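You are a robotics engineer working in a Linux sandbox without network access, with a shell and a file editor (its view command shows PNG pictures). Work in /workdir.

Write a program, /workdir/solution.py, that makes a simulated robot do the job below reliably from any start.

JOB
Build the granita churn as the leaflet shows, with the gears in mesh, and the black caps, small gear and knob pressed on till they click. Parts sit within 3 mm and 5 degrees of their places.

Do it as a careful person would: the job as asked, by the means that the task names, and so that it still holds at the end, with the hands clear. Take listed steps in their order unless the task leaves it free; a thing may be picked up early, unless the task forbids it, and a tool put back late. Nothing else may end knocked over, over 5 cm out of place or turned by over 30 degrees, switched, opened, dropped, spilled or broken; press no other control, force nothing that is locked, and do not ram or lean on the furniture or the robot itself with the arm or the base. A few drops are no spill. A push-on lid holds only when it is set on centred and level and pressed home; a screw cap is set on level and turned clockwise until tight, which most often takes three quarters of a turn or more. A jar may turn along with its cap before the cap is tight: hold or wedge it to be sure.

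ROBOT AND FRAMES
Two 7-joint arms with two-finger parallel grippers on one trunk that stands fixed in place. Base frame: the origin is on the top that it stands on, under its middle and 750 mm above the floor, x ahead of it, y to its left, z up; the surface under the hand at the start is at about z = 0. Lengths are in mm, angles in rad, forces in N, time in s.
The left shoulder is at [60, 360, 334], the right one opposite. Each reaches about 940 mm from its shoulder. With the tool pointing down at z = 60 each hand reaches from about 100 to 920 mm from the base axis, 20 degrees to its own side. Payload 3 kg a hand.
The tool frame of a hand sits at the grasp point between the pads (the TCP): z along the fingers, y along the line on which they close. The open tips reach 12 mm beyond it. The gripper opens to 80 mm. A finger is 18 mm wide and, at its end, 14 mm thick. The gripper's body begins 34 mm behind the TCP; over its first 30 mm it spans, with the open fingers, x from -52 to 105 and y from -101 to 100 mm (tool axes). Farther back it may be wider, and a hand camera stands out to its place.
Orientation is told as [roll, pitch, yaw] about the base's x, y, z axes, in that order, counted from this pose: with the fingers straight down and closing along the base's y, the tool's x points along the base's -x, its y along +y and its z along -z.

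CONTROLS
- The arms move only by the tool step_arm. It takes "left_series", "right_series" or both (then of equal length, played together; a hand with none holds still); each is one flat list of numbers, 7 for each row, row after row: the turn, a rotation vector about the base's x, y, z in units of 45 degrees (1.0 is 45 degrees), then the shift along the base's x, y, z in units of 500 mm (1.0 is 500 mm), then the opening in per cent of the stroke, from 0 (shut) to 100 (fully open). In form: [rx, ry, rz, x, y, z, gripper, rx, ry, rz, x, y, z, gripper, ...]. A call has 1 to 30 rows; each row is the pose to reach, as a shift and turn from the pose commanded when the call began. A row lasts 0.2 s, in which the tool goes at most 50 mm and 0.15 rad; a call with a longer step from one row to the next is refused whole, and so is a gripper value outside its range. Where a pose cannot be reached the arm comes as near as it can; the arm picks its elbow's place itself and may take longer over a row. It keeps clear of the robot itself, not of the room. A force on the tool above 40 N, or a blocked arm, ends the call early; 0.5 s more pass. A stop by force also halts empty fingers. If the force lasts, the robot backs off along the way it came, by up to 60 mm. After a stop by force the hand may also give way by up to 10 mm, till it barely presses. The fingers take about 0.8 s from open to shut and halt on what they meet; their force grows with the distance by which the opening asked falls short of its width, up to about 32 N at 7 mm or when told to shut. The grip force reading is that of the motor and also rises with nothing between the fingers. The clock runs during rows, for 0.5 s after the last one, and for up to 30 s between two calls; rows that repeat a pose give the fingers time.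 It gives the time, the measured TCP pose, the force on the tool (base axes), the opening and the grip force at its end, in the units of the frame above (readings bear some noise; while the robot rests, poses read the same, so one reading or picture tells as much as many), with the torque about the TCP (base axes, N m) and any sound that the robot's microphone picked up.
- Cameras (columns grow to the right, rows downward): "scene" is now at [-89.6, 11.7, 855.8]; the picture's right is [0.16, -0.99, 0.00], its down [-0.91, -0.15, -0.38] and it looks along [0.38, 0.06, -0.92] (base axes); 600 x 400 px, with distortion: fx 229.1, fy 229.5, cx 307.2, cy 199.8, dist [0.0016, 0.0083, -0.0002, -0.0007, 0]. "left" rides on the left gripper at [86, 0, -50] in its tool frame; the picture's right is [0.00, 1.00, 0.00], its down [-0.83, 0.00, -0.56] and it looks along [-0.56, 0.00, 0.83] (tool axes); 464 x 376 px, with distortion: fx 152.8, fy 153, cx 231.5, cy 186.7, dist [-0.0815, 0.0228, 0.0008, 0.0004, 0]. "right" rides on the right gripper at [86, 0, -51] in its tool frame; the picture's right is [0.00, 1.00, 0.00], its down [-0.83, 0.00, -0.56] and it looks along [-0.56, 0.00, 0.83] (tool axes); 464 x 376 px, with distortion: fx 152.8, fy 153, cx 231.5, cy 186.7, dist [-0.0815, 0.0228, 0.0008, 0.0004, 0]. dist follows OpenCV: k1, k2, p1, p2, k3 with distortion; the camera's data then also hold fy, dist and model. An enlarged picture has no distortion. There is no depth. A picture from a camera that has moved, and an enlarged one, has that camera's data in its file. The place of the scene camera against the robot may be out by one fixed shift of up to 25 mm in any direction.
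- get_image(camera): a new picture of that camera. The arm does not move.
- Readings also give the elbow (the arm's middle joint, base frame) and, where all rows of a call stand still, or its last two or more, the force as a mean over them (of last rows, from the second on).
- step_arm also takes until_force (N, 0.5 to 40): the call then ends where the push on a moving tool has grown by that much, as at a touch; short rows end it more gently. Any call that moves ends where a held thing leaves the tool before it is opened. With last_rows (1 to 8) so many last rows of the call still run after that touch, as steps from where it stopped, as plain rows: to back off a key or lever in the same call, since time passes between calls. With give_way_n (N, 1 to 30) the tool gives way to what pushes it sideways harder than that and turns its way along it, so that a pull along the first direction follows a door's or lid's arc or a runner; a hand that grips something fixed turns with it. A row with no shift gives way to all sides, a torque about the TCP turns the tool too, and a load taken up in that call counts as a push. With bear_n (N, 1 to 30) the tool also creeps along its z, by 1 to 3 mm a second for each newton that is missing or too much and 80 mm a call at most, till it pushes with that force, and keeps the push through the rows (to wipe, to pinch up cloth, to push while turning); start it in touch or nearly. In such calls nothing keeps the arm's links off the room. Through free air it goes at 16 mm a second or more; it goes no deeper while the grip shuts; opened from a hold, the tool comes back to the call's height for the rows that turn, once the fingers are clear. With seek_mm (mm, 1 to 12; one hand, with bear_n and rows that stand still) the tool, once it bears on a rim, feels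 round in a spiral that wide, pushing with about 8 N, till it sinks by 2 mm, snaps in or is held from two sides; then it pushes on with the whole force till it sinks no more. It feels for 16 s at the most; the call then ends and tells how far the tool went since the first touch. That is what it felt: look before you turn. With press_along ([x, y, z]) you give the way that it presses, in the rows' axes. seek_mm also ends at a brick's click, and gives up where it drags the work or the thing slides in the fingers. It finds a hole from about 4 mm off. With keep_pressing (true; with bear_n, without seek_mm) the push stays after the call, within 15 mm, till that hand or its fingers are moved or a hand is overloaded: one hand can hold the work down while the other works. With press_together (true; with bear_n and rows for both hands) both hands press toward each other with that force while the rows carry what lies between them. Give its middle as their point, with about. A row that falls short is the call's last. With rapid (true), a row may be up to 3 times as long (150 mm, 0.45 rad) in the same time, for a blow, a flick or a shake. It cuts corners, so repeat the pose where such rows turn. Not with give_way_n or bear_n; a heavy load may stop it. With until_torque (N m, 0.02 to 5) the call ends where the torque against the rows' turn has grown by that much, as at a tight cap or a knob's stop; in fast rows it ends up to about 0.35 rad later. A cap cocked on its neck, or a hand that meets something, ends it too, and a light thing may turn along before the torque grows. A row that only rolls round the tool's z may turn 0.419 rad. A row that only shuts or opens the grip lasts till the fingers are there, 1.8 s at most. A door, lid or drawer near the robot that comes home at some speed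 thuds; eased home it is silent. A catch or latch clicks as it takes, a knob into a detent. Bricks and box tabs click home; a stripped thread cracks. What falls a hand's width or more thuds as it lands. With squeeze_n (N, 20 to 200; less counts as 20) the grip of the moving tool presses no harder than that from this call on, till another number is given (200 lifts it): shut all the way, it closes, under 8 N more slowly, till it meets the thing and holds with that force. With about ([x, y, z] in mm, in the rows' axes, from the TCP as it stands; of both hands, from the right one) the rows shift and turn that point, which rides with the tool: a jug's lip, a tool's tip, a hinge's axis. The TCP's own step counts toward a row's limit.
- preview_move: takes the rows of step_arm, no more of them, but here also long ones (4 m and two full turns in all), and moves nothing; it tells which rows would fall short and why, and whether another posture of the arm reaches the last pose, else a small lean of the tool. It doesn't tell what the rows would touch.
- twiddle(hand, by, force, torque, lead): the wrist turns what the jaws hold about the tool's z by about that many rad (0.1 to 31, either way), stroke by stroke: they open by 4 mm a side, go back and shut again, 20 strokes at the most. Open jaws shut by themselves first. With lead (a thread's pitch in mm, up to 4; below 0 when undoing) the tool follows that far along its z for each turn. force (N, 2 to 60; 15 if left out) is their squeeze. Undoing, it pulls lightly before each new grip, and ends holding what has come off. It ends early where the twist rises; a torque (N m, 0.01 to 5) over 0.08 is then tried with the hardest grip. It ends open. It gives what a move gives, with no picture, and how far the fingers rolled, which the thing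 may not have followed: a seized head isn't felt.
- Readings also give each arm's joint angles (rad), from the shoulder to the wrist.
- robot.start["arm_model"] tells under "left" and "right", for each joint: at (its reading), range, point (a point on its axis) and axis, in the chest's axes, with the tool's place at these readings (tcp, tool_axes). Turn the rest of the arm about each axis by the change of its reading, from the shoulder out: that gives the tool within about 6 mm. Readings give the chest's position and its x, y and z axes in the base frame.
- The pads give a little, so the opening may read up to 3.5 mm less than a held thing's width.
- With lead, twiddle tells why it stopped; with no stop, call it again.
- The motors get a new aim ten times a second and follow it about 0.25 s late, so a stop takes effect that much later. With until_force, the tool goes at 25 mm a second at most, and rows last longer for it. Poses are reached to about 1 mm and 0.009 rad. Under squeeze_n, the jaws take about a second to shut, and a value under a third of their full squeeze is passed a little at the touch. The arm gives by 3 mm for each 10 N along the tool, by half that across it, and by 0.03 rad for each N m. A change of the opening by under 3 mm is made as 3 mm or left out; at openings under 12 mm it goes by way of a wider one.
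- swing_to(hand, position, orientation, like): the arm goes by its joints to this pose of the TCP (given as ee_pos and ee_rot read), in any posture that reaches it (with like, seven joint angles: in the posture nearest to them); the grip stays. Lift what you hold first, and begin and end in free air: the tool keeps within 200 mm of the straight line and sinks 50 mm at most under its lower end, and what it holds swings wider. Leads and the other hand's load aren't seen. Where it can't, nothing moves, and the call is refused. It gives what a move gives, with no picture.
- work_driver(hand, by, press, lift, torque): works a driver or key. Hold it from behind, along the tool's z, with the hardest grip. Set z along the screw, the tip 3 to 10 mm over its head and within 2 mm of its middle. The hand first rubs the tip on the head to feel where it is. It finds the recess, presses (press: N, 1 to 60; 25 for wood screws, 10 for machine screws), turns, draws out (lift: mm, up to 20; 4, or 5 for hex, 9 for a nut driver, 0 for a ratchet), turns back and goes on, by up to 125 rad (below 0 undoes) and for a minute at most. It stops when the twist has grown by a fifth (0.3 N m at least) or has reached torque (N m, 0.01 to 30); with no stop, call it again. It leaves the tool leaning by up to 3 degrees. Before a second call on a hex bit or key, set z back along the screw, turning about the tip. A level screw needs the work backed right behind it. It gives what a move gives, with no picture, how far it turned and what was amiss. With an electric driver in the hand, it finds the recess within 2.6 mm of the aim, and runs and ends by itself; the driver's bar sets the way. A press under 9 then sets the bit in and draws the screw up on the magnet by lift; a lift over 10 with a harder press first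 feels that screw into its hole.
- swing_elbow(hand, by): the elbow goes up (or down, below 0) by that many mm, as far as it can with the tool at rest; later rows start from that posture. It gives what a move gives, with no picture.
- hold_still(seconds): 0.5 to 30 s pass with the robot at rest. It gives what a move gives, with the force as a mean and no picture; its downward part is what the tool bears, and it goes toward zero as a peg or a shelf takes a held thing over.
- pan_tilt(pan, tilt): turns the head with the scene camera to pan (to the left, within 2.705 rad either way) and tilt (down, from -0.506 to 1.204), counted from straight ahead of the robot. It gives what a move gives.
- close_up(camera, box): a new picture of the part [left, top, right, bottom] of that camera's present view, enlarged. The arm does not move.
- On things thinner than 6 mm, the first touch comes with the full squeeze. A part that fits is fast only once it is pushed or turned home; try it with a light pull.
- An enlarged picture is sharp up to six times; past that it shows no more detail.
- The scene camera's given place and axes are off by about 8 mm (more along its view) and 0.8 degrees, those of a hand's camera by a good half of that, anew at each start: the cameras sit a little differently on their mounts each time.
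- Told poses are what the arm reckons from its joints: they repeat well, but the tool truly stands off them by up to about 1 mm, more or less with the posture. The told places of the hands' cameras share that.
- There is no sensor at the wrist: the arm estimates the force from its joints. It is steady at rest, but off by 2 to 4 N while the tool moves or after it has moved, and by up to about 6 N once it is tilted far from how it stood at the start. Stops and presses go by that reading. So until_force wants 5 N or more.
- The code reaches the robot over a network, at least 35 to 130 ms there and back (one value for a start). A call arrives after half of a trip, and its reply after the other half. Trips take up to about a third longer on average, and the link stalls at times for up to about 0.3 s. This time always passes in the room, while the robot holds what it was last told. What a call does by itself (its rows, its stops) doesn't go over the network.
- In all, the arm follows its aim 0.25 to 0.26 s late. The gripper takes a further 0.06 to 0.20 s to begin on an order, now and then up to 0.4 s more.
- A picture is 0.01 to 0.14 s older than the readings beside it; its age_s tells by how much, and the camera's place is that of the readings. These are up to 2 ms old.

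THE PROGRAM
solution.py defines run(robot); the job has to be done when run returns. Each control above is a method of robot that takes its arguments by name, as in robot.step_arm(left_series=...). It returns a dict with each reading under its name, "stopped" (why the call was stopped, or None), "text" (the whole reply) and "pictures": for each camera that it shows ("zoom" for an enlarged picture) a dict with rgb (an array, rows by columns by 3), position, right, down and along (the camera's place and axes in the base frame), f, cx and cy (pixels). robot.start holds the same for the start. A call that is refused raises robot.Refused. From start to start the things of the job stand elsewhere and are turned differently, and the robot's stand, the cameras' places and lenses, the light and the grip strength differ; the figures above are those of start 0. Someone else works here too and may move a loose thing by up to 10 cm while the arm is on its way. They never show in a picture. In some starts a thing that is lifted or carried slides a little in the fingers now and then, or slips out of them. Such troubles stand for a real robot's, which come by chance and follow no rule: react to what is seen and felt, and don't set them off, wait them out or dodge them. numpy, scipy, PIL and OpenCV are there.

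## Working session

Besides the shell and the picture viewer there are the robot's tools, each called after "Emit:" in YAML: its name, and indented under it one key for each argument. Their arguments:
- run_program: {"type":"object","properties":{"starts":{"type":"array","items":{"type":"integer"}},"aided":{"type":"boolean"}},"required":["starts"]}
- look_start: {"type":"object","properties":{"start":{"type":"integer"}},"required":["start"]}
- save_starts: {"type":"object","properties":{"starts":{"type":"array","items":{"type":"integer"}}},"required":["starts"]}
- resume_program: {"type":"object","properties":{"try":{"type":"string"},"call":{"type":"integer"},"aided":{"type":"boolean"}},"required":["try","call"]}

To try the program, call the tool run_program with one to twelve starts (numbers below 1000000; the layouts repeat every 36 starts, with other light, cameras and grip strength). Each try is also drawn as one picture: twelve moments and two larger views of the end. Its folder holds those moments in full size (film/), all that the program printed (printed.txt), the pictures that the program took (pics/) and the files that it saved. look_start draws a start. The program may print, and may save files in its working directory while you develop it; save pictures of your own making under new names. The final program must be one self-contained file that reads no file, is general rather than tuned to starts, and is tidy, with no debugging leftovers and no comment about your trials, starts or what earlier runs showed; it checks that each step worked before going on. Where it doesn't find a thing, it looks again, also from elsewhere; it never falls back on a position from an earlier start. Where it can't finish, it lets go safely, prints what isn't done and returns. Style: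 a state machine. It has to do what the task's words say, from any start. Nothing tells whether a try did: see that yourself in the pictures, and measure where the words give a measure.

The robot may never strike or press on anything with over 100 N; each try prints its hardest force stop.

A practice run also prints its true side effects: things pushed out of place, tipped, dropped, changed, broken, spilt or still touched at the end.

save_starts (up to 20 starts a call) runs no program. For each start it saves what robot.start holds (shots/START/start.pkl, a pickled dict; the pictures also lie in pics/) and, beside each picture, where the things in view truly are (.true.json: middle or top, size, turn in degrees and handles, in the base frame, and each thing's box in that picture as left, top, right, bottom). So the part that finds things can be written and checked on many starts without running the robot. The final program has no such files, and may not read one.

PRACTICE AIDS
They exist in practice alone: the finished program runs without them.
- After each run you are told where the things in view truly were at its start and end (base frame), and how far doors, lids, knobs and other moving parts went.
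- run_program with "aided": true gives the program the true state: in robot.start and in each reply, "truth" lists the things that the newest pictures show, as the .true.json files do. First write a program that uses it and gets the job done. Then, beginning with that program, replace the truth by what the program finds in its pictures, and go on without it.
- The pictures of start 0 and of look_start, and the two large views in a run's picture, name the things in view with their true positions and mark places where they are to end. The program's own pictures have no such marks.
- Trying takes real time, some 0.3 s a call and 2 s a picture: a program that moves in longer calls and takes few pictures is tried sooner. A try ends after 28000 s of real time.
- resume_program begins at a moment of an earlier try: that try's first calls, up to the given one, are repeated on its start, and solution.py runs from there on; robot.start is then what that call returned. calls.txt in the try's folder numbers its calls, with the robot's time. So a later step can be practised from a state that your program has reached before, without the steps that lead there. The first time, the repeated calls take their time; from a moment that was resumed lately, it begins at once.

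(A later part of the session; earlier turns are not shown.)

```bash
cd /workdir && cat src/e_arm.py; cat dev/debug.py; cat dev/build.sh; ls dev
```

```text
# ---------------------------------------------------------------- the arms' geometry

UPPER_ARM, FOREARM, WRIST = np.array([82.5, 0, 316]), np.array([-82.5, 0, 384]), np.array([-88.0, 0, 207])
MAST_BALLS = np.array([(21 - 0.2 * z, 0, z, 22) for z in range(120, 800, 30)] + [(-110, 0, 850, 80)], float)
# Balls (x, y, z, radius) around each link of the right arm, in that link's frame.
LINK_BALLS = [np.array(balls, float) for balls in (
    [(0, 0, 110, 62), (0, 0, 190, 62), (30, 0, 265, 62), (82.5, 50, 316, 62), (82.5, -50, 316, 62)],
    [(-70, 0, 60, 62), (-82.5, 0, 130, 60), (-82.5, 0, 195, 58)],
    [(0, 55, -130, 45), (0, 75, -65, 42), (0, 60, 0, 60)],
    [(0, 0, 0, 56), (-88, 0, -35, 50), (-88, 0, 20, 50), (-88, 0, 75, 48)],
    [(0, y, -68, 40) for y in (-70, -25, 25, 70)] + [(90, 0, -68, 26), (-40, 0, -65, 28),
                                                     (0, 45, -12, 26), (0, -45, -12, 26), (0, 0, -10, 24)])]
UPPER_BALLS, HAND_BALLS = len(LINK_BALLS[0]), len(LINK_BALLS[-1])


def about_z(angles):
    cos, sin, zero = np.cos(angles), np.sin(angles), np.zeros_like(angles)
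    return np.stack([cos, -sin, zero, sin, cos, zero, zero, zero, zero + 1], -1).reshape(zero.shape + (3, 3))


def about_y(angles):
    cos, sin, zero = np.cos(angles), np.sin(angles), np.zeros_like(angles)
    return np.stack([cos, zero, sin, zero, zero + 1, zero, -sin, zero, cos], -1).reshape(zero.shape + (3, 3))


def ball_gaps(balls, others):
    """The least gap between each set of `balls` and the `others`."""
    apart = norm(balls[..., None, :3] - others[:, :3]) - balls[..., None, 3] - others[:, 3]
    return apart.min((-2, -1))


class Arm:
    """Kinematics of one arm; the left one is the mirror image of the right."""

    def __init__(self, model, chest):
        self.side = np.sign(model['axis'][0][2])
        self.signs = np.where(np.arange(7) % 2, 1.0, self.side)
        self.shoulder = np.add(model['point'][0], chest)
        self.limits = np.array(model['range'])
        x, y, top = self.shoulder
        self.column = np.array([(x, y, z, 66) for z in np.arange(40, top - 30, 50)]
                               + [(x, y, top, 90), (x - 80, y, 45, 85)])

    def links(self, joints):
        """The (origin, axes) of the upper arm, elbow, forearm, wrist and tool."""
        q = np.moveaxis(np.asarray(joints, float) * self.signs, -1, 0)
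        upper = about_z(q[0]) @ about_y(q[1]) @ about_z(q[2])
        lower = upper @ about_y(q[3])
        fore = lower @ about_z(q[4])
        hand = fore @ about_y(q[5])
        elbow = self.shoulder + upper @ UPPER_ARM
        wrist = elbow + lower @ FOREARM
        return [(self.shoulder + 0 * elbow, upper), (elbow, lower), (wrist, fore), (wrist, hand),
                (wrist + hand @ WRIST, hand @ about_z(q[6]))]

    def tool(self, joints):
        pose = np.eye(4)
        pose[:3, 3], pose[:3, :3] = self.links(joints)[-1]
        return pose

    def balls(self, joints, load=np.zeros((0, 4))):
        """Balls around the moving links, and around the `load` (tool frame), for each posture."""
        sets = []
        mirrored = [balls * (1, self.side, 1, 1) for balls in LINK_BALLS]
        for (place, axes), balls in zip(self.links(joints), mirrored[:-1] + [np.vstack([load, mirrored[-1]])]):
            centres = place[..., None, :] + balls[:, :3] @ np.swapaxes(axes, -1, -2)
            sets.append(np.concatenate([centres, np.broadcast_to(balls[:, 3:], centres.shape[:-1] + (1,))], -1))
        return np.concatenate(sets, -2)

    def postures(self, pose, count=200):
        """The ways to reach a pose with the elbow more or less up, out of `count` angles of the last joint."""
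        last = np.linspace(*self.limits[6], count + 2)[1:-1] * self.side
        hand = pose[:3, :3] @ about_z(-last)
        wrist = origin(pose) - self.shoulder - hand @ WRIST
        in_hand = np.einsum('nji,nj->ni', hand, wrist)
        a, b = norm(UPPER_ARM), norm(FOREARM)
        branches = []
        with np.errstate(invalid='ignore'):
            bend = (np.arccos(((wrist ** 2).sum(1) - a * a - b * b) / (2 * a * b))
                    + np.arctan2(UPPER_ARM[0], UPPER_ARM[2]) - np.arctan2(FOREARM[0], FOREARM[2]))
            in_lower = about_y(-bend) @ UPPER_ARM + FOREARM
            spread = np.arccos(in_lower[:, 2] / np.hypot(in_hand[:, 0], in_hand[:, 2]))
            for flip in (1, -1):
                nod = wrap(flip * spread - np.arctan2(in_hand[:, 0], in_hand[:, 2]) - 1.3) + 1.3
                in_fore = np.einsum('nij,nj->ni', about_y(nod), in_hand)
                twist = wrap(np.arctan2(0 * bend, in_lower[:, 0]) - np.arctan2(in_fore[:, 1], in_fore[:, 0]))
                upper = hand @ about_y(-nod) @ about_z(-twist) @ about_y(-bend)
                for lean in (1, -1):
                    branches.append(np.stack([np.arctan2(lean * upper[:, 1, 2], lean * upper[:, 0, 2]),
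                                              lean * np.arccos(np.clip(upper[:, 2, 2], -1, 1)),
                                              np.arctan2(lean * upper[:, 2, 1], -lean * upper[:, 2, 0]),
                                              bend, twist, nod, last], 1))
            joints = np.vstack(branches) * self.signs
            return joints[(self.slack(joints) > 0.03).all(1) & (np.abs(joints[:, 2]) < 1.4)]

    def slack(self, joints):
        """How far each joint is from its stops; a stretched elbow counts as at a stop."""
        low = np.where(np.arange(7) == 3, 0.62, self.limits[:, 0])
        return np.minimum(joints - low, self.limits[:, 1] - joints)


class Trunk:
    """The robot's fixed parts, and the fences that its own guard draws around each arm's foot and shoulder."""

    SHOULDER_FENCE = 135.0

    def __init__(self, shoulders):
        self.shape, self.shoulders, self.axes = trunk_shape(shoulders), np.array(shoulders), np.array(shoulders)[:, :2]
        fences = [(x, y, z) + (FOOT_RADIUS + 4) * circle(120) for x, y in self.axes for z in range(4, 260, 5)]
        outside = self.shape.skin[norm(self.shape.skin[:, None, :2] - self.axes).min(1) > FOOT_RADIUS + 2]
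        self.balls = np.vstack([as_balls(outside, 4.0), as_balls(np.vstack(fences), 0.0)])

    def way_out(self, points):
        """The shift that takes points on the bench out from under the arms' feet."""
        nearest = min((points[:, None, :2] - self.axes).reshape(-1, 2), key=norm)
        return np.r_[unit(nearest) * max(FOOT_RADIUS + 7 - norm(nearest), 0), 0]


class Room:
    """What an arm has to keep clear of: small balls on things, the bench, the walls and the rest of the robot."""

    def __init__(self, things, walls, trunk, robot_balls):
        self.things = np.vstack([things, trunk.balls])
        self.walls, self.trunk, self.robot_balls = np.array(walls), trunk, robot_balls
        self.tree = cKDTree(self.things[:, :3], balanced_tree=False)

    def around_hand(self, pose, gap):
        """The room left around the gripper; the fingertips may come close to the bench."""
        corners = carry(pose, hand_corners(round(gap)))
        if corners[:8, 2].min() < 0.8:
            return -1.0
        room = min(30.0, corners[8:, 2].min(), (self.walls - corners[:, :2]).min(),
                   norm(corners[:, None] - self.trunk.shoulders).min() - Trunk.SHOULDER_FENCE)
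        near = self.things[self.tree.query_ball_point(carry(pose, Z * -55), 150)]
        local = carry(inverse(pose), near[:, :3])
        close = (np.abs(local[:, 0] - 28) < 115) & (local[:, 2] < 42)
        return (hand_shape(round(gap)).distance(local[close]) - near[close, 3]).min(initial=room)

    def around_points(self, points, with_trunk=True):
        apart, index = self.tree.query(points, eps=0.08, distance_upper_bound=130)
        apart = np.where(with_trunk | (index < len(self.things) - len(self.trunk.balls)), apart, np.inf)
        return apart - self.things[np.minimum(index, len(self.things) - 1), 3]

    def around_arm(self, arm, joints, load=np.zeros((0, 4)), with_hand=True):
        """The room left around the arm in each posture."""
        balls = arm.balls(joints, load)
        tested = balls if with_hand else balls[..., :-HAND_BALLS - len(load), :]
        room = np.min([self.around_points(tested[..., :3]), tested[..., 2], (self.walls - tested[..., :2]).min(-1)], 0)
        return np.min([(room - tested[..., 3]).min(-1), ball_gaps(tested, self.robot_balls),
                       ball_gaps(balls[..., UPPER_BALLS + 1:, :], arm.column) + 8], 0)

    def around_trunk(self, points):
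        return self.trunk.shape.distance(points).min()

    def best_posture(self, arm, poses, bound=np.inf):
        """The cost of the best way through `poses`, and its posture at the first; None if none is within `bound`."""
        chain = []
        for pose in reversed(poses):
            options = arm.postures(pose)
            if not len(options):
                return None
            chain.insert(0, options[norm(chain[0][:, None] - options).argmin(1)] if chain else options)
        joints = np.stack(chain, 1)
        joints = joints[np.abs(np.diff(joints, axis=1)).max((1, 2), initial=0) < 0.9]
        cost = (joints ** 2 @ (0.04, 0, 0.5, 0, 0.15, 0, 0)).max(1)
        cost += 6 * np.maximum(0.25 - arm.slack(joints), 0).sum(2).max(1)
        order = cost.argsort()[:min(40, (cost < bound).sum())]
        if not len(order):
            return None
        room = self.around_arm(arm, joints[order], with_hand=False).min(1)
        cost = np.where(room > 12, cost[order] + np.maximum(60 - room, 0) / 25, np.inf)
        return (cost.min(), joints[order[cost.argmin()], 0]) if cost.min() < bound else None

    def waypoints(self, arm, start, goal, load):
        """Clear postures scattered around the straight way between two, with the hand hardly more tilted."""
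        dice, count = np.random.default_rng(0), 1500
        shares = np.clip(dice.uniform(-0.3, 1.3, (count, 1)), 0, 1)
        scatter = dice.normal(size=(count, 7)) * dice.uniform(0.08, 0.6, (count, 1))
        scatter[:, 5] = 0.3 * scatter[:, 5] - scatter[:, 1] - scatter[:, 3]
        joints = np.vstack([start, goal, start + shares * (goal - start) + scatter * (1, 0.8, 0.6, 0.8, 0.4, 1, 1)])
        tilts = np.arccos(-arm.links(joints)[-1][1][:, 2, 2].clip(-1, 1))
        joints = joints[2:][(tilts[2:] < tilts[:2].max() + 0.45) & (arm.slack(joints[2:]) > 0.08).all(1)]
        return joints[self.around_arm(arm, joints, load) > 35][:130]

    def routes(self, arm, start, goal, load):
        """Yields clear ways between two postures as lists of postures, the shorter ones first."""
        ends = self.around_arm(arm, np.array([start, goal]), load)

        @functools.cache
        def clear(a, b):
            joints = np.linspace(nodes[a], nodes[b], 2 + int(np.abs(nodes[b] - nodes[a]).max() / 0.04))
            needed = np.min([np.full(len(joints), 25.0)] + [room - 4 + 25 * np.abs(joints - end)[:, :6].max(1)
                                                            for end, room in zip((start, goal), ends)], 0)
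            return (self.around_arm(arm, joints, load) > needed).all()

        nodes = np.array([start, goal])
        if clear(0, 1):
            yield [goal]
        nodes = np.vstack([nodes, self.waypoints(arm, start, goal, load)])
        lengths = norm((nodes[:, None] - nodes) * (1, 1, 0.7, 0.8, 0.5, 0.5, 0.3)) + 0.3
        lengths[0, 1] = np.inf
        for _ in range(900):
            before, way = dijkstra(lengths, indices=0, return_predecessors=True)[1], [1]
            while way[0] > 0:
                way.insert(0, before[way[0]])
            if way[0] < 0:
                return
            legs = list(zip(way, way[1:]))
            blocked = next((leg for leg in legs[:1] + legs[:0:-1] if not clear(*sorted(leg))), None)
            if blocked is None:
                yield list(nodes[way[1:]])
            lengths[blocked or legs[0]] = np.inf
"""Development wrapper: logs, overlays and checkpoints around the state machine."""
import sys,os,time,glob,pickle,traceback,copy
sys.path.insert(0,'/workdir/dev')
import lib
from lib import *
import ctypes
cv2.setNumThreads(1)
    for _n in ('openblas_set_num_threads','openblas_set_num_threads64_','scipy_openblas_set_num_threads64_','scipy_openblas_set_num_threads'):
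        try: getattr(ctypes.CDLL(_l),_n)(1)
        except AttributeError: pass
np.set_printoptions(precision=2,suppress=True,linewidth=200)
STATES='inspect trim_margins make_room tug centre retake resume seek route push_home rise survey find_stand calibrate map_bench choose approach grasp carry insert lower release check press recover give_up finish set_down seek_part seek_stand review redo'.split()
LOG=[];G={'n':0,'clock':0,'state':'','truth':[]}
def log(*a):
    with open('log.txt','a') as f: print(f"{G['clock']:6.1f}",*a,file=f)
def p6(T): return np.r_[origin(T),np.degrees(Rotation.from_matrix(T[:3,:3]).as_euler('xyz'))].round(2)
def short(t):
    t=str(t or '');i=t.find('; the commanded pose');return (t[:i] if i>0 else t)[:260].replace('the force on the tool changed by as much as was asked','TOUCH')
def true_near(part):
    m=(part.skin.min(0)+part.skin.max(0))/2
    t=[x for x in G['truth'] if 'centre' in x]
    if t:
        x=min(t,key=lambda x:norm(np.array(x['centre'])-m));return f"mine {m.round(1)} true {x['centre']} yaw {x['yaw']} tilt {x['tilt']} z {x['foot_top_z']}"
    return ''
SEEN={}
def track(truth):
    c=G.get('churn');held=c and c.plan and c.hand.held_gap and c.part
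    for t in truth:
        if 'centre' not in t: continue
        p=np.array(t['centre']);old=SEEN.setdefault(t['name'],[])
        if held and norm(p-(held.skin.min(0)+held.skin.max(0))/2)<12 and p[2]>held.shape.skin[:,2].max()/2+3:
            e=p-(held.skin.min(0)+held.skin.max(0))/2
            if norm(e)>2.2 or abs(t['tilt']-np.degrees(tilt_of(held.pose)))>2.5: log('     HELD off',t['name'],e.round(1),'tilt',t['tilt'],round(np.degrees(tilt_of(held.pose))))
            continue
        if not any(norm(p-q)<3 for q,_ in old):
            if G['state'] not in('survey',) : log('     NEW',t['name'],t['centre'],t['yaw'],t['tilt'],'was',[q.astype(int).tolist() for q,_ in old][-4:] if len(old)<7 else '')
            old.append((p,t))
class Proxy:
    def __init__(s,r): s._r=r;s.start=r.start;s.Refused=r.Refused
    def __getattr__(s,name):
        f=getattr(s._r,name)
        def call(**k):
            if time.time()-T0>1500: raise Watchdog()
            try: r=f(**k)
            except s.Refused as e: log('   REFUSED',name,str(e)[:200],np.round(k.get('position',0)),np.round(k.get('like',0),2));raise
            G['n']+=1
            if 'clock' in r: G['clock']=r['clock']
            if r.get('truth') and name in('get_image','close_up'): G['truth']=r['truth'];track(r['truth'])
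            if name in('step_arm','swing_to','hold_still'):
                h=k.get('hand') or ('left' if 'left_series' in k else 'right')
                ser=k.get(h+'_series');opt={a:b for a,b in k.items() if a not in(h+'_series','hand','position','orientation','like')}
                extra={a:b for a,b in r.items() if not a.startswith(('left_','right_','chest','head','truth','text','pictures','clock','stopped','left joints allow','right joints allow'))}
                log('  ',name[:5],h[0],(len(ser)//7,(np.array(ser[-4:-1])*500).round(1).tolist(),round(ser[-1]*.8)) if ser else '',opt or '','->',r[h+'_ee_pos'],'F',r[h+'_force'],'gap',r[h+'_finger_gap'],short(r['stopped']),extra or '')
            elif name=='preview_move' and 'every row' not in r['text']: log('   preview',r['text'][:300])
            return r
        return call
def save(view,items,text):
    os.makedirs('dbg',exist_ok=True)
    cv2.imwrite(f"dbg/{G['clock']:06.1f}_{len(os.listdir('dbg')):03d}_{G['state']}.jpg",overlay(view,items,text=text),[cv2.IMWRITE_JPEG_QUALITY,92])
_fit=lib.fit
def fit_(shape,pose,views,freedom,*a,**k):
    p,s=_fit(shape,pose,views,freedom,*a,**k)
    if sys._getframe(1).f_code.co_name not in('settle',):
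        d=inverse(pose)@p;log('     fit',sys._getframe(1).f_code.co_name,p6(d),round(s,2))
        for v in views[:2]: save(v,[(shape,p)],f"{G['clock']:.0f} {G['state']} {s:.2f}")
    return p,s
lib.fit=fit_
_settle=lib.settle
def settle_(rest,spot,views,span=8.0,turned=True):
    p,m=_settle(rest,spot,views,span,turned)
    if sys._getframe(1).f_code.co_name=='sight_loose':
        log('     settle',p6(inverse(spot)@p)[[0,1,5]],'at',p6(p)[[0,1,5]],round(m,2));save(views[0],[(rest.shape,p)],f"{G['clock']:.0f} {G['state']} {m:.2f}")
    return p,m
lib.settle=settle_
_cand=lib.candidates
def cand_(rests,views,count):
    kind=next(k for k in KINDS.values() if rests[0] is k.rests[0])
    f=_cand(rests,views,count);log('     cand',kind.name,[(round(float(m),2),kind.rests.index(r),p6(s)[[0,1,5]].round().astype(int).tolist()) for m,r,s in f[:count+2+2*(len(rests)>1)]]);return f
lib.candidates=cand_
_id=lib.identify
def id_(kind,views,near):
    m,r,s=_id(kind,views,near);log('     identify',kind.name,len(views),round(m,2),r and (kind.rests.index(r),p6(s)))
    if r:
        for v in views: save(v,[(r.shape,s)],f"{G['clock']:.0f} id {m:.2f}")
    return m,r,s
lib.identify=id_
KINDS={k.name:k for k in vars(lib).values() if isinstance(k,Kind)}
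TRUNK=Trunk([(60,-360,334),(60,360,334)])
class P(pickle.Pickler):
    def persistent_id(s,o):
        if isinstance(o,Proxy): return 'robot'
        if isinstance(o,View): return 'none'
        if isinstance(o,Trunk): return 'trunk'
        if isinstance(o,Kind): return ('kind',o.name)
        if isinstance(o,(Rest,Shape)):
            for k in KINDS.values():
                if o is k.shape: return ('shape',k.name)
                for i,r in enumerate(k.rests):
                    if o is r: return ('rest',k.name,i)
            if isinstance(o,Shape): return 'trunk'
class U(pickle.Unpickler):
    def persistent_load(s,i):
        if i=='robot': return s.robot
        if i=='none': return None
        if i=='trunk': return TRUNK
        k=KINDS[i[1]];return k if i[0]=='kind' else k.shape if i[0]=='shape' else k.rests[i[2]]
def wrapstate(name):
    f=getattr(Churn,name)
    def g(self):
        G['state']=name;G['churn']=self;t=time.process_time()
        log('STATE',name,len(self.built),self.part.kind.name if self.plan else '','calls',G['n'])
        if name in('choose','insert','lower','check','carry','recover','seek') and self.parts[1:] and not G.get('offline'):
            os.makedirs('ck',exist_ok=True);failed,self.failed=self.failed,self.failed and self.failed.__name__
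            with open(f"ck/{G['n']:04d}_{name}.pkl",'wb') as o: P(o).dump((G['n'],G['clock'],name,self))
            self.failed=failed
        if name=='choose' and not G.get('offline') and open('/workdir/dev/mode.txt').read().strip()=='survey': return None
        if name=='map_bench' and not G.get('offline'):
            with open('views.pkl','wb') as o: pickle.dump([[(dict(rgb=v.rgb,f=v.f,cx=v.centre[0],cy=v.centre[1]),v.pose,v.tool,v.wood) for v in vs] for vs in (self.close_views,self.wide_views)]+[SEEN],o)
        try: r=f(self)
        except (Trouble,self.robot.Refused) as e: log('TROUBLE',e);raise
        if name in('choose','route') and self.plan and r in(self.approach,self.carry):
            pl=self.plan;log('     plan',self.part.kind.name,pl.hand.name,'cost',round(pl.cost,2),'grasp',round(pl.grasp.width),round(pl.grasp.cost,1),'fetch',round(pl.fetch.cost,2),p6(pl.fetch.poses[2]@POINTING_DOWN).round(),'bring',round(pl.bring.cost,2),p6(pl.bring.poses[2]@POINTING_DOWN).round(),'cpu',round(time.process_time()-t,1))
        if name=='calibrate': log('     stand',p6(self.stand.pose),[p6(h.correction) for h in self.hands],'walls',self.walls)
        if name=='check': log('     local',self.part.kind.name,p6(self.part.local),'merit',G.get('merit'),true_near(self.part)[:230])
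        if name=='map_bench':
            from data import cloud_pic
            cv2.imwrite('cloud.png',cloud_pic(np.vstack([self.clutter[:,:3]]+[p.skin for p in self.parts])))
            for p in self.parts:
                m=(p.skin.min(0)+p.skin.max(0))/2;d=[(round(norm(m-q)),n) for n,l in SEEN.items() for q,_ in l]
                if d and min(d)[0]>6: log('     MISPLACED',p.kind.name,m.round(),min(d))
            if len(self.parts)<14: log('     MISSING',14-len(self.parts))
        return r
    g.__name__=name;setattr(Churn,name,g)
_sb=Churn.sight_built
def sb_(self):
    m=_sb(self);G['merit']=round(m,2);return m
Churn.sight_built=sb_
_ec=lib.edge_count
def ec_(*a):
    n=_ec(*a);log('     edges',n);return n
lib.edge_count=ec_
for n in STATES:
    if hasattr(Churn,n): wrapstate(n)
_carry=Churn.carry
def carry_(self):
    drops=G.setdefault('drops',[] if G.get('offline') else open('/workdir/dev/drops.txt').read().strip().split(','))
    if self.part.kind.name in drops and self.hand.pose[2,3]<self.retreat[0]-3:
        drops.remove(self.part.kind.name);hand=self.hand;dice=np.random.default_rng(int(abs(hand.pose[0,3])*1000))
        hand.slide(Z*dice.uniform(70,110),turning=np.r_[dice.normal(size=2)*.12,0]);log('FORCED DROP',self.part.kind.name)
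        hand.unload();hand.opening=min(80,self.plan.grasp.width+12);hand.slide(np.r_[dice.normal(size=2)*12,30],pace=15)
        raise Lost('forced drop')
    return _carry(self)
carry_.__name__='carry';Churn.carry=carry_
T0=time.time()
class Watchdog(Exception): pass
def run(robot):
    robot=Proxy(robot);t=time.time()
    try:
        if robot.start.get('clock',1)==0 and 'arm_model' in robot.start: Churn(robot).run()
        else:
            u=U(open(open('/workdir/dev/resume.txt').read().strip(),'rb'));u.robot=robot
            G['n'],G['clock'],name,c=u.load();print('resumed',G['clock'],robot.start.get('clock'))
            c.failed=c.failed and getattr(c,c.failed);c.close_views=[];c.traces=getattr(c,'traces',[])
            first=getattr(c,name);c.rise=first;c.run()
    except Exception: traceback.print_exc(file=sys.stdout,limit=-4)
    import resource;print('real',round(time.time()-t),'cpu',round(time.process_time()),'MB',resource.getrusage(0).ru_maxrss//1024)
#!/bin/bash
cd /workdir && cat src/*.py > solution.py && python3 -c "import ast;ast.parse(open('solution.py').read())" && wc -l solution.py
__pycache__
build.sh
caldata.py
caltest.py
caltest2.py
data.py
debug.py
drops.py
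drops.txt
drops_all.txt
droptest.py
e1.py
e2.py
ex.py
gear2.py
gear3.py
geardata.py
gears.pkl
hard
k0.py
knobdata.py
knobprof.py
knobs.pkl
knobtest.py
lay
lay.py
lg.sh
lib.py
m2.py
m3.py
m_parts.py
m_stand.py
mode.txt
mont.py
mounts0.pkl
off.py
plan.py
planfall.py
relay.py
resume.txt
seat2.py
seat3.py
seat4.py
seat5.py
seat6.py
seats.pkl
seattest.py
show.py
slips.py
stub.py
stuck.py
sub.py
surv.py
t_fk.py
watch.sh
why.py
why2.py
why3.py
why4.py
x0.py
zoom.py
```

```bash
cd /workdir && kill 10072 10075 2>/dev/null; cat dev/lg.sh; ls runs | tail -16; grep -n "FORCED\|TROUBLE\|STATE \(tug\|make_room\|trim\|give\|seek\|inspect\)\|plan \|NEW cap\|NEW black" runs/047_start185/log.txt | tail -70 | cut -c1-220
```

```text
#!/bin/bash
# usage: lg.sh RUN [pattern]
grep -E "${2:-plan|local|TROUBLE|preview|TOUCH|REFUSED|stopped|sound|click}" /workdir/runs/$1*/log.txt | sed 's/{.until_force.: /{uf /; s/stopped in row/row/; s/ (left hand)//; s/ (right hand)//; s/   */ /g' | cut -c1-${3:-240}
045_start157
045_start175
046_start180
046_start181
046_start184
046_start192
046_start194
046_start196
046_start211
047_start182
047_start183
047_start185
047_start186
047_start187
047_start188
047_start189
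95: 139.5 STATE inspect 0 chiller pack calls 98
101: 150.0      plan chiller pack left cost 2.63 grasp 66 0.7 fetch 1.13 [403. 371.  89.   0.  11.  62.] bring 1.5 [359.  22. 101.   0.  11. 161.] cpu 1.0
115: 171.6 FORCED DROP chiller pack
121: 175.0 STATE seek 0 chiller pack calls 118
128: 182.7 STATE inspect 0 chiller pack calls 125
134: 194.2      plan chiller pack right cost 4.52 grasp 66 2.2 fetch 2.99 [186. 249.  95.   0.  46. -10.] bring 1.23 [357.  22. 107.   0.  46. 161.] cpu 1.0
186: 245.1      plan chiller pack right cost 4.01 grasp 20 1.2 fetch 2.31 [268. 330.  90.   0. -23. 145.] bring 1.7 [ 421. -181.   90.    0.  -23.  120.] cpu 2.2
214: 280.3      plan chiller pack left cost 4.14 grasp 66 1.2 fetch 1.74 [ 419. -181.   90.    0.   23. -150.] bring 2.1 [394. -48. 102.  -0.  23.  71.] cpu 0.3
279: 341.8      plan chiller pack left cost 10.43 grasp 20 7.3 fetch 9.94 [ 374.  381.   59.    0.  -11. -170.] bring 0.49 [ 500. -304.   59.    0.  -11.  -90.] cpu 2.2
308: 378.3      plan chiller pack right cost 1.43 grasp 20 0.0 fetch 0.19 [ 500. -384.   48.    0.   45.  -90.] bring 0.94 [ 480. -335.   91.    0.  -45.   90.] cpu 1.0
338: 416.4      plan chiller pack right cost 2.18 grasp 66 0.7 fetch 0.74 [ 481. -320.   89.    0.   11.   -0.] bring 1.44 [465. -16. 101.   0.  11. -19.] cpu 0.2
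389: 459.8 STATE make_room 3 chiller pack calls 325
390: 459.8 STATE tug 3 chiller pack calls 325
402: 482.3 STATE seek 3 chiller pack calls 336
409: 491.4 STATE inspect 3 chiller pack calls 343
415: 501.6      plan chiller pack right cost 10.55 grasp 20 7.7 fetch 9.89 [ 398.  165.   60.    0.   23. -157.] bring 0.65 [ 480. -357.   60.    0.   23.  -90.] cpu 1.7
424: 518.7 TROUBLE the right hand was stopped on its way
431: 522.6 STATE make_room 3 chiller pack calls 359
432: 522.6 STATE tug 3 chiller pack calls 359
444: 546.5 STATE seek 3 chiller pack calls 370
451: 555.9 STATE inspect 3 chiller pack calls 377
457: 567.2      plan chiller pack right cost 7.86 grasp 20 6.7 fetch 7.64 [359. 166.  58.   0.   0.  23.] bring 0.23 [ 500. -304.   58.    0.    0.  -90.] cpu 3.4
462: 578.7      plan chiller pack right cost 10.05 grasp 20 7.3 fetch 8.63 [359. 166.  59.   0. -11.  23.] bring 1.42 [ 480. -326.   84.    0.   79.  -90.] cpu 2.0
467: 582.2      plan chiller pack right cost 7.86 grasp 20 6.7 fetch 7.64 [359. 165.  58.   0.   0.  23.] bring 0.23 [ 500. -304.   58.    0.    0.  -90.] cpu 3.5
472: 587.1      plan chiller pack right cost 10.06 grasp 20 7.3 fetch 8.64 [359. 166.  59.  -0. -11.  23.] bring 1.42 [ 480. -326.   84.    0.   79.  -90.] cpu 2.2
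502: 622.2      plan chiller pack left cost 3.53 grasp 66 0.7 fetch 0.79 [ 479. -300.   89.    0.   11.  180.] bring 2.44 [ 431.   56.  101.    0.   11. -109.] cpu 0.3
564: 670.2      plan can left cost 2.67 grasp 4 0.0 fetch 0.04 [463. 297.  90.   0.   0. 165.] bring 2.64 [430. -33. 102.   0.   0.  25.] cpu 0.5
577: 687.7 FORCED DROP can
582: 690.2 STATE seek 4 can calls 469
589: 701.8 STATE inspect 4 can calls 476
595: 717.9      plan can left cost 2.67 grasp 4 0.0 fetch 0.04 [478. 224.  90.   0.   0. -15.] bring 2.64 [430. -33. 102.   0.   0.  25.] cpu 0.5
648: 768.9      plan paddle left cost 0.59 grasp 10 0.0 fetch 0.1 [ 367. -291.  122.    0.    0. -107.] bring 0.49 [412.   3. 138.   0.   0. -65.] cpu 0.2
662: 785.8 FORCED DROP paddle
668: 789.2 STATE seek 5 paddle calls 538
677: 805.4 STATE inspect 5 paddle calls 547
688: 825.9      plan paddle left cost 9.51 grasp 55 6.8 fetch 7.08 [ 464. -273.   55.    0.  -11. -154.] bring 2.43 [ 373. -193.   55.   -0.   79.  165.] cpu 1.0
722: 858.8      plan paddle left cost 0.58 grasp 10 0.0 fetch 0.09 [ 400. -200.  122.    0.    0. -105.] bring 0.49 [412.   3. 138.   0.   0. -65.] cpu 0.1
781: 906.9      plan lid left cost 2.3 grasp 27 1.0 fetch 1.22 [305. 216.  26.   0.  23. -30.] bring 1.08 [414.   2. 136.   0.  23. -80.] cpu 1.1
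794: 921.9 FORCED DROP lid
799: 924.4 STATE seek 6 lid calls 636
806: 934.1 STATE inspect 6 lid calls 643
813: 944.3      plan lid left cost 2.35 grasp 27 1.0 fetch 1.27 [306. 222.  26.   0.  23. -30.] bring 1.08 [414.   2. 136.   0.  23. -80.] cpu 1.0
864: 987.3      plan bridge left cost 6.98 grasp 8 6.0 fetch 6.37 [ 264.  -20.   26.    0.   23. -135.] bring 0.61 [373. 238.  26.  -0.  23. -15.] cpu 2.8
891:1019.3      plan bridge right cost 1.71 grasp 30 0.0 fetch 0.18 [ 342.  221.   13.    0.    0. -150.] bring 1.22 [412.   2. 154.   0.   0.  70.] cpu 0.1
951:1068.5      plan cap left cost 3.33 grasp 19 0.6 fetch 1.24 [ 264. -312.   15.    0.  -11. -120.] bring 1.79 [ 384.  -75.  165.    0.  -11. -140.] cpu 3.5
968:1094.8 FORCED DROP cap
974:1099.2 STATE seek 8 cap calls 770
983:1112.9 STATE inspect 8 cap calls 779
988:1117.2      plan cap left cost 5.32 grasp 19 1.5 fetch 4.1 [ 194. -339.   20.    0.  -36. -131.] bring 1.22 [388. -85. 170.   0.  54. -65.] cpu 0.5
1046:1171.5      plan cap left cost 8.29 grasp 19 3.4 fetch 6.88 [ 141. -271.   19.   -0.   54.   50.] bring 1.41 [443.  79. 169.   0.  54. -60.] cpu 2.9
1056:1186.0 TROUBLE the left arm fell short of its pose
1063:1189.6 STATE make_room 9 cap calls 838
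1064:1189.6 STATE tug 9 cap calls 838
1081:1231.1      plan cap left cost 4.12 grasp 19 1.2 fetch 2.04 [ 159. -237.   16.    0.  -23. -120.] bring 1.79 [440.  84. 166.  -0. -23. -35.] cpu 0.9
1095:1248.0 TROUBLE the cap is not where it was
1100:1251.0 STATE seek 9 cap calls 865
1112:1270.7 STATE inspect 9 cap calls 878
1117:1274.5 STATE make_room 9 cap calls 881
1118:1274.5 STATE tug 9 cap calls 881
1127:1301.1 TROUBLE the left arm fell short of its pose
1134:1304.8 STATE make_room 9 cap calls 893
1135:1304.8 STATE trim_margins 9 cap calls 893
1136:1304.8 TROUBLE there is no clear way to take the cap
1141:1307.5 STATE make_room 9 cap calls 894
1142:1307.5 STATE trim_margins 9 cap calls 894
1143:1307.5 TROUBLE there is no clear way to take the cap
1148:1310.2 STATE make_room 9 cap calls 895
1149:1310.2 STATE trim_margins 9 cap calls 895
1150:1310.2 TROUBLE there is no clear way to take the cap
1151:1310.2 STATE give_up 9 cap calls 895
```

```bash
cd /workdir && sed -n 1044,1135p runs/047_start185/log.txt | cut -c1-330; ls runs/047_start185/ck | tail -12
```

```text
1171.5      local cap [  84.99    0.04  151.01    0.      0.   -135.  ] merit 1 mine [383.1 -76.4 160. ] true [383.0, -76.0, 159.0] yaw -6.0 tilt 0 z [150.0, 168.0]
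1171.5 STATE choose 9 cap calls 827
1171.5      plan cap left cost 8.29 grasp 19 3.4 fetch 6.88 [ 141. -271.   19.   -0.   54.   50.] bring 1.41 [443.  79. 169.   0.  54. -60.] cpu 2.9
1171.5 STATE approach 9 cap calls 827
1176.5    swing l   -> [273.0, -169.4, 174.3] F [0.3, 0.3, -1.1] gap 79.9  
1178.2    swing l   -> [188.0, -220.1, 149.3] F [-0.2, 0.0, -0.9] gap 79.9  
1178.2      settle [-1.8   0.11  0.  ] at [ 136.75 -276.     45.  ] 0.81
1178.2 STATE grasp 9 cap calls 831
1179.6    step_ l (1, [0.0, 0.0, 0.0], 31)  -> [188.4, -220.0, 149.2] F [-0.3, 0.0, -1.2] gap 31.5  
1184.9    step_ l (4, [-48.6, -52.4, -95.0], 31) {'until_force': 16.0} -> [140.2, -270.8, 54.8] F [-0.2, 0.1, 0.6] gap 31.5  
1184.9      settle [ 0.07 -0.13  0.  ] at [ 136.89 -276.04   45.  ] 0.9
1186.0    step_ l (6, [-0.3, -1.6, -30.6], 31) {'until_force': 8.0} -> [140.7, -271.5, 50.8] F [0.1, -0.3, 0.6] gap 31.5  {'left hand out of reach, approached as far as the arm can': "row 2 (row 2: the arm would meet the robot's body; short by 6.0 mm and 0.0 rad)"}
1186.0 TROUBLE the left arm fell short of its pose
1186.0 STATE recover 9 cap calls 835
1187.2    step_ l (1, [0.0, 0.0, 0.0], 28)  -> [140.7, -271.5, 50.7] F [-0.2, 0.0, 0.3] gap 28.4  
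1188.0    step_ l (1, [0.0, 0.0, 3.5], 28)  -> [140.8, -271.3, 53.9] F [-0.6, -0.3, -1.2] gap 28.4  
1189.6    step_ l (5, [47.6, 51.7, 95.3], 28)  -> [187.8, -219.1, 149.1] F [-1.6, -0.2, -1.2] gap 28.4  
1189.6 STATE resume 9 cap calls 838
1189.6 STATE choose 9 cap calls 838
1189.6 STATE make_room 9 cap calls 838
1189.6 STATE tug 9 cap calls 838
1206.4    swing l   -> [501.7, 70.6, 393.0] F [-0.6, -0.1, -0.7] gap 28.4  
1209.1    swing l   -> [259.8, 489.7, 620.3] F [-0.2, 0.4, -0.2] gap 28.4  
1211.2    swing r   -> [387.6, -334.1, 345.9] F [-2.6, -0.7, 1.3] gap 79.9  
1213.2    swing r   -> [188.5, -218.3, 148.8] F [0.8, -0.9, 0.8] gap 79.9  
1214.5    step_ r (1, [0.0, 0.0, 0.0], 31)  -> [188.4, -218.4, 148.5] F [0.6, -0.8, 0.9] gap 31.0  
1214.5      settle [1.62 0.68 0.  ] at [ 137.56 -274.41   45.  ] 0.82
1219.8    step_ r (4, [-46.2, -50.5, -94.3], 31) {'until_force': 16.0} -> [142.5, -269.5, 54.8] F [1.2, -0.3, 1.9] gap 31.0  
1221.6    step_ r (6, [-0.3, 0.6, -30.6], 31) {'until_force': 8.0} -> [142.2, -268.3, 23.9] F [-2.4, -1.4, 0.9] gap 31.0  
1222.6    step_ r (2, [-0.0, -0.6, -4.7], 31)  -> [142.4, -269.5, 19.2] F [-1.2, -1.0, 1.0] gap 31.0  
1223.8    step_ r (1, [0.0, 0.0, 0.0], 0)  -> [142.4, -269.5, 19.2] F [-1.1, -0.9, 1.1] gap 18.7  
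1227.3    step_ r (15, [21.0, 36.4, 1.0], 0) {'until_force': 34} -> [162.9, -232.9, 19.9] F [-2.7, -2.7, -0.4] gap 18.7  
1228.3    step_ r (1, [0.0, 0.0, 0.0], 28)  -> [163.0, -233.1, 20.9] F [-2.1, -2.1, -0.5] gap 27.7  
1229.5    step_ r (3, [0.0, 0.0, 33.3], 28)  -> [162.7, -232.6, 53.5] F [-0.3, -0.3, -2.3] gap 27.7  
1231.1    step_ r (5, [44.1, 52.7, 95.7], 28)  -> [207.7, -180.2, 149.4] F [-0.2, -1.1, -0.2] gap 27.7  
1231.1 STATE resume 9 cap calls 853
1231.1 STATE choose 9 cap calls 853
1231.1      plan cap left cost 4.12 grasp 19 1.2 fetch 2.04 [ 159. -237.   16.    0.  -23. -120.] bring 1.79 [440.  84. 166.  -0. -23. -35.] cpu 0.9
1231.1 STATE approach 9 cap calls 853
1234.2    swing r   -> [404.2, -326.8, 355.8] F [-1.1, -1.5, 1.2] gap 27.7  
1236.2    swing r   -> [279.5, -559.5, 600.4] F [0.4, -0.8, 0.6] gap 27.7  
1238.2    swing l   -> [505.8, 136.2, 403.0] F [0.3, 0.0, -0.5] gap 28.4  
1240.1    swing l   -> [202.3, -182.6, 146.3] F [-0.3, 0.1, -0.4] gap 28.4  
1241.4    step_ l (1, [0.0, 0.0, 0.0], 80)  -> [203.1, -182.8, 146.5] F [-0.8, 0.3, -0.3] gap 79.9  
1241.4      NEW locking cap [158.0, -240.0, 9.0] -134.0 0 was [[262, -314, 9], [137, -276, 9], [186, -347, 10], [383, -76, 159]]
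1241.4      settle [2.54 0.66 0.  ] at [ 157.57 -240.94 -120.  ] 0.72
1241.4 STATE grasp 9 cap calls 860
1242.7    step_ l (1, [0.0, 0.0, 0.0], 31)  -> [203.1, -182.8, 146.4] F [-0.8, 0.2, -0.3] gap 31.3  
1248.0    step_ l (4, [-44.8, -56.9, -94.9], 31) {'until_force': 16.0} -> [158.3, -239.4, 51.3] F [-0.9, -0.3, 0.7] gap 31.3  
1248.0      NEW locking cap [108.0, -264.0, 9.0] -134.0 0 was [[137, -276, 9], [186, -347, 10], [383, -76, 159], [158, -240, 9]]
1248.0      settle [-2.05 -0.81  0.  ] at [ 157.89 -238.76 -120.  ] 0.0
1248.0 TROUBLE the cap is not where it was
1248.0 STATE recover 9 cap calls 863
1249.4    step_ l (1, [0.0, 0.0, 0.0], 28)  -> [158.0, -239.5, 51.5] F [-1.5, 0.2, 0.6] gap 28.3  
1251.0    step_ l (5, [45.0, 56.7, 95.0], 28)  -> [203.6, -182.5, 146.7] F [-0.8, -0.1, -0.7] gap 28.3  
1251.0 STATE resume 9 cap calls 865
1251.0 STATE seek 9 cap calls 865
1252.5    step_ r (1, [0.0, 0.0, 0.0], 80)  -> [280.3, -559.3, 599.6] F [-0.4, -1.3, 0.7] gap 79.7  
1254.6    swing l   -> [507.9, 140.6, 399.1] F [-0.1, -0.3, -0.2] gap 28.3  
1256.7    swing l   -> [259.6, 490.1, 620.1] F [-0.2, -0.7, -1.0] gap 28.3  
1258.7    swing r   -> [333.7, -395.6, 521.4] F [0.4, -1.0, 0.0] gap 79.7  
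1260.9    swing r   -> [279.0, -227.6, 431.5] F [0.3, 0.7, 0.6] gap 79.7  
1262.9    swing r   -> [117.4, -138.2, 336.7] F [0.6, 0.5, 1.4] gap 79.7  
1264.9    swing r   -> [171.6, -154.3, 355.7] F [0.7, 0.8, 1.5] gap 79.7  
1266.8    swing r   -> [238.9, -165.4, 336.2] F [-1.2, 0.4, -0.2] gap 79.7  
1268.8    swing r   -> [165.6, -93.1, 368.4] F [0.7, -1.5, 1.3] gap 79.7  
1270.7    swing r   -> [77.2, -36.2, 373.0] F [-0.2, 0.8, -0.6] gap 79.7  
1270.7      cand cap [(0.79, 0, [109, -263, 0]), (0.7, 1, [111, -262, 36]), (0.66, 2, [108, -262, 0]), (0.16, 2, [33, -304, 0]), (0.16, 0, [31, -307, 0]), (0.14, 1, [29, -304, -171])]
1270.7 STATE inspect 9 cap calls 878
1272.9    swing r   -> [173.8, -46.4, 298.9] F [-1.3, -0.3, 2.5] gap 79.7  
1274.5    swing r   -> [269.8, -114.1, 221.0] F [-0.6, -0.9, 1.1] gap 79.7  
1274.5      identify cap 1 0.56 (0, array([ 109.2 , -262.91,    0.  ,    0.  ,    0.  ,    0.  ]))
1274.5 STATE choose 9 cap calls 881
1274.5 STATE make_room 9 cap calls 881
1274.5 STATE tug 9 cap calls 881
1286.7    swing r   -> [421.2, -321.7, 409.3] F [0.9, 0.8, 0.3] gap 79.7  
1289.1    swing r   -> [279.6, -560.0, 600.3] F [-0.3, -0.5, -0.9] gap 79.7  
1291.2    swing l   -> [457.7, 31.3, 451.3] F [0.1, -0.3, -0.8] gap 28.3  
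1293.3    swing l   -> [147.0, -190.6, 149.1] F [0.8, -0.3, 0.3] gap 28.3  
1294.7    step_ l (1, [0.0, 0.0, 0.0], 31)  -> [147.0, -190.6, 149.1] F [0.8, -0.2, 0.1] gap 31.3  
1294.7      settle [-1.77  1.08  0.  ] at [ 107.38 -263.9    60.  ] 0.84
1300.1    step_ l (4, [-33.5, -62.7, -94.9], 31) {'until_force': 16.0} -> [114.0, -252.9, 54.0] F [0.0, 0.0, 1.0] gap 31.3  
1301.1    step_ l (5, [-0.5, -0.4, -29.8], 31) {'until_force': 8.0} -> [114.0, -252.9, 48.3] F [-0.1, -0.1, 1.1] gap 31.3  {'left hand out of reach, approached as far as the arm can': "row 2 (row 2: the arm would meet the robot's body; short by 6.0 mm and 0.0 rad)"}
1301.1 TROUBLE the left arm fell short of its pose
1301.1 STATE recover 9 cap calls 890
1302.4    step_ l (1, [0.0, 0.0, 0.0], 28)  -> [114.0, -252.9, 48.3] F [0.0, -0.2, 1.0] gap 28.3  
1303.2    step_ l (1, [0.0, 0.0, 5.9], 28)  -> [113.7, -252.4, 54.4] F [-0.4, -0.5, -1.3] gap 28.3  
1304.8    step_ l (5, [33.7, 62.3, 94.8], 28)  -> [147.6, -190.2, 148.5] F [-0.7, -0.7, -0.6] gap 28.3  
1304.8 STATE resume 9 cap calls 893
1304.8 STATE choose 9 cap calls 893
1304.8 STATE make_room 9 cap calls 893
1304.8 STATE trim_margins 9 cap calls 893
0835_recover.pkl
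0838_choose.pkl
0853_choose.pkl
0863_recover.pkl
0865_seek.pkl
0881_choose.pkl
0890_recover.pkl
0893_choose.pkl
0893_recover.pkl
0894_choose.pkl
0894_recover.pkl
0895_choose.pkl
```

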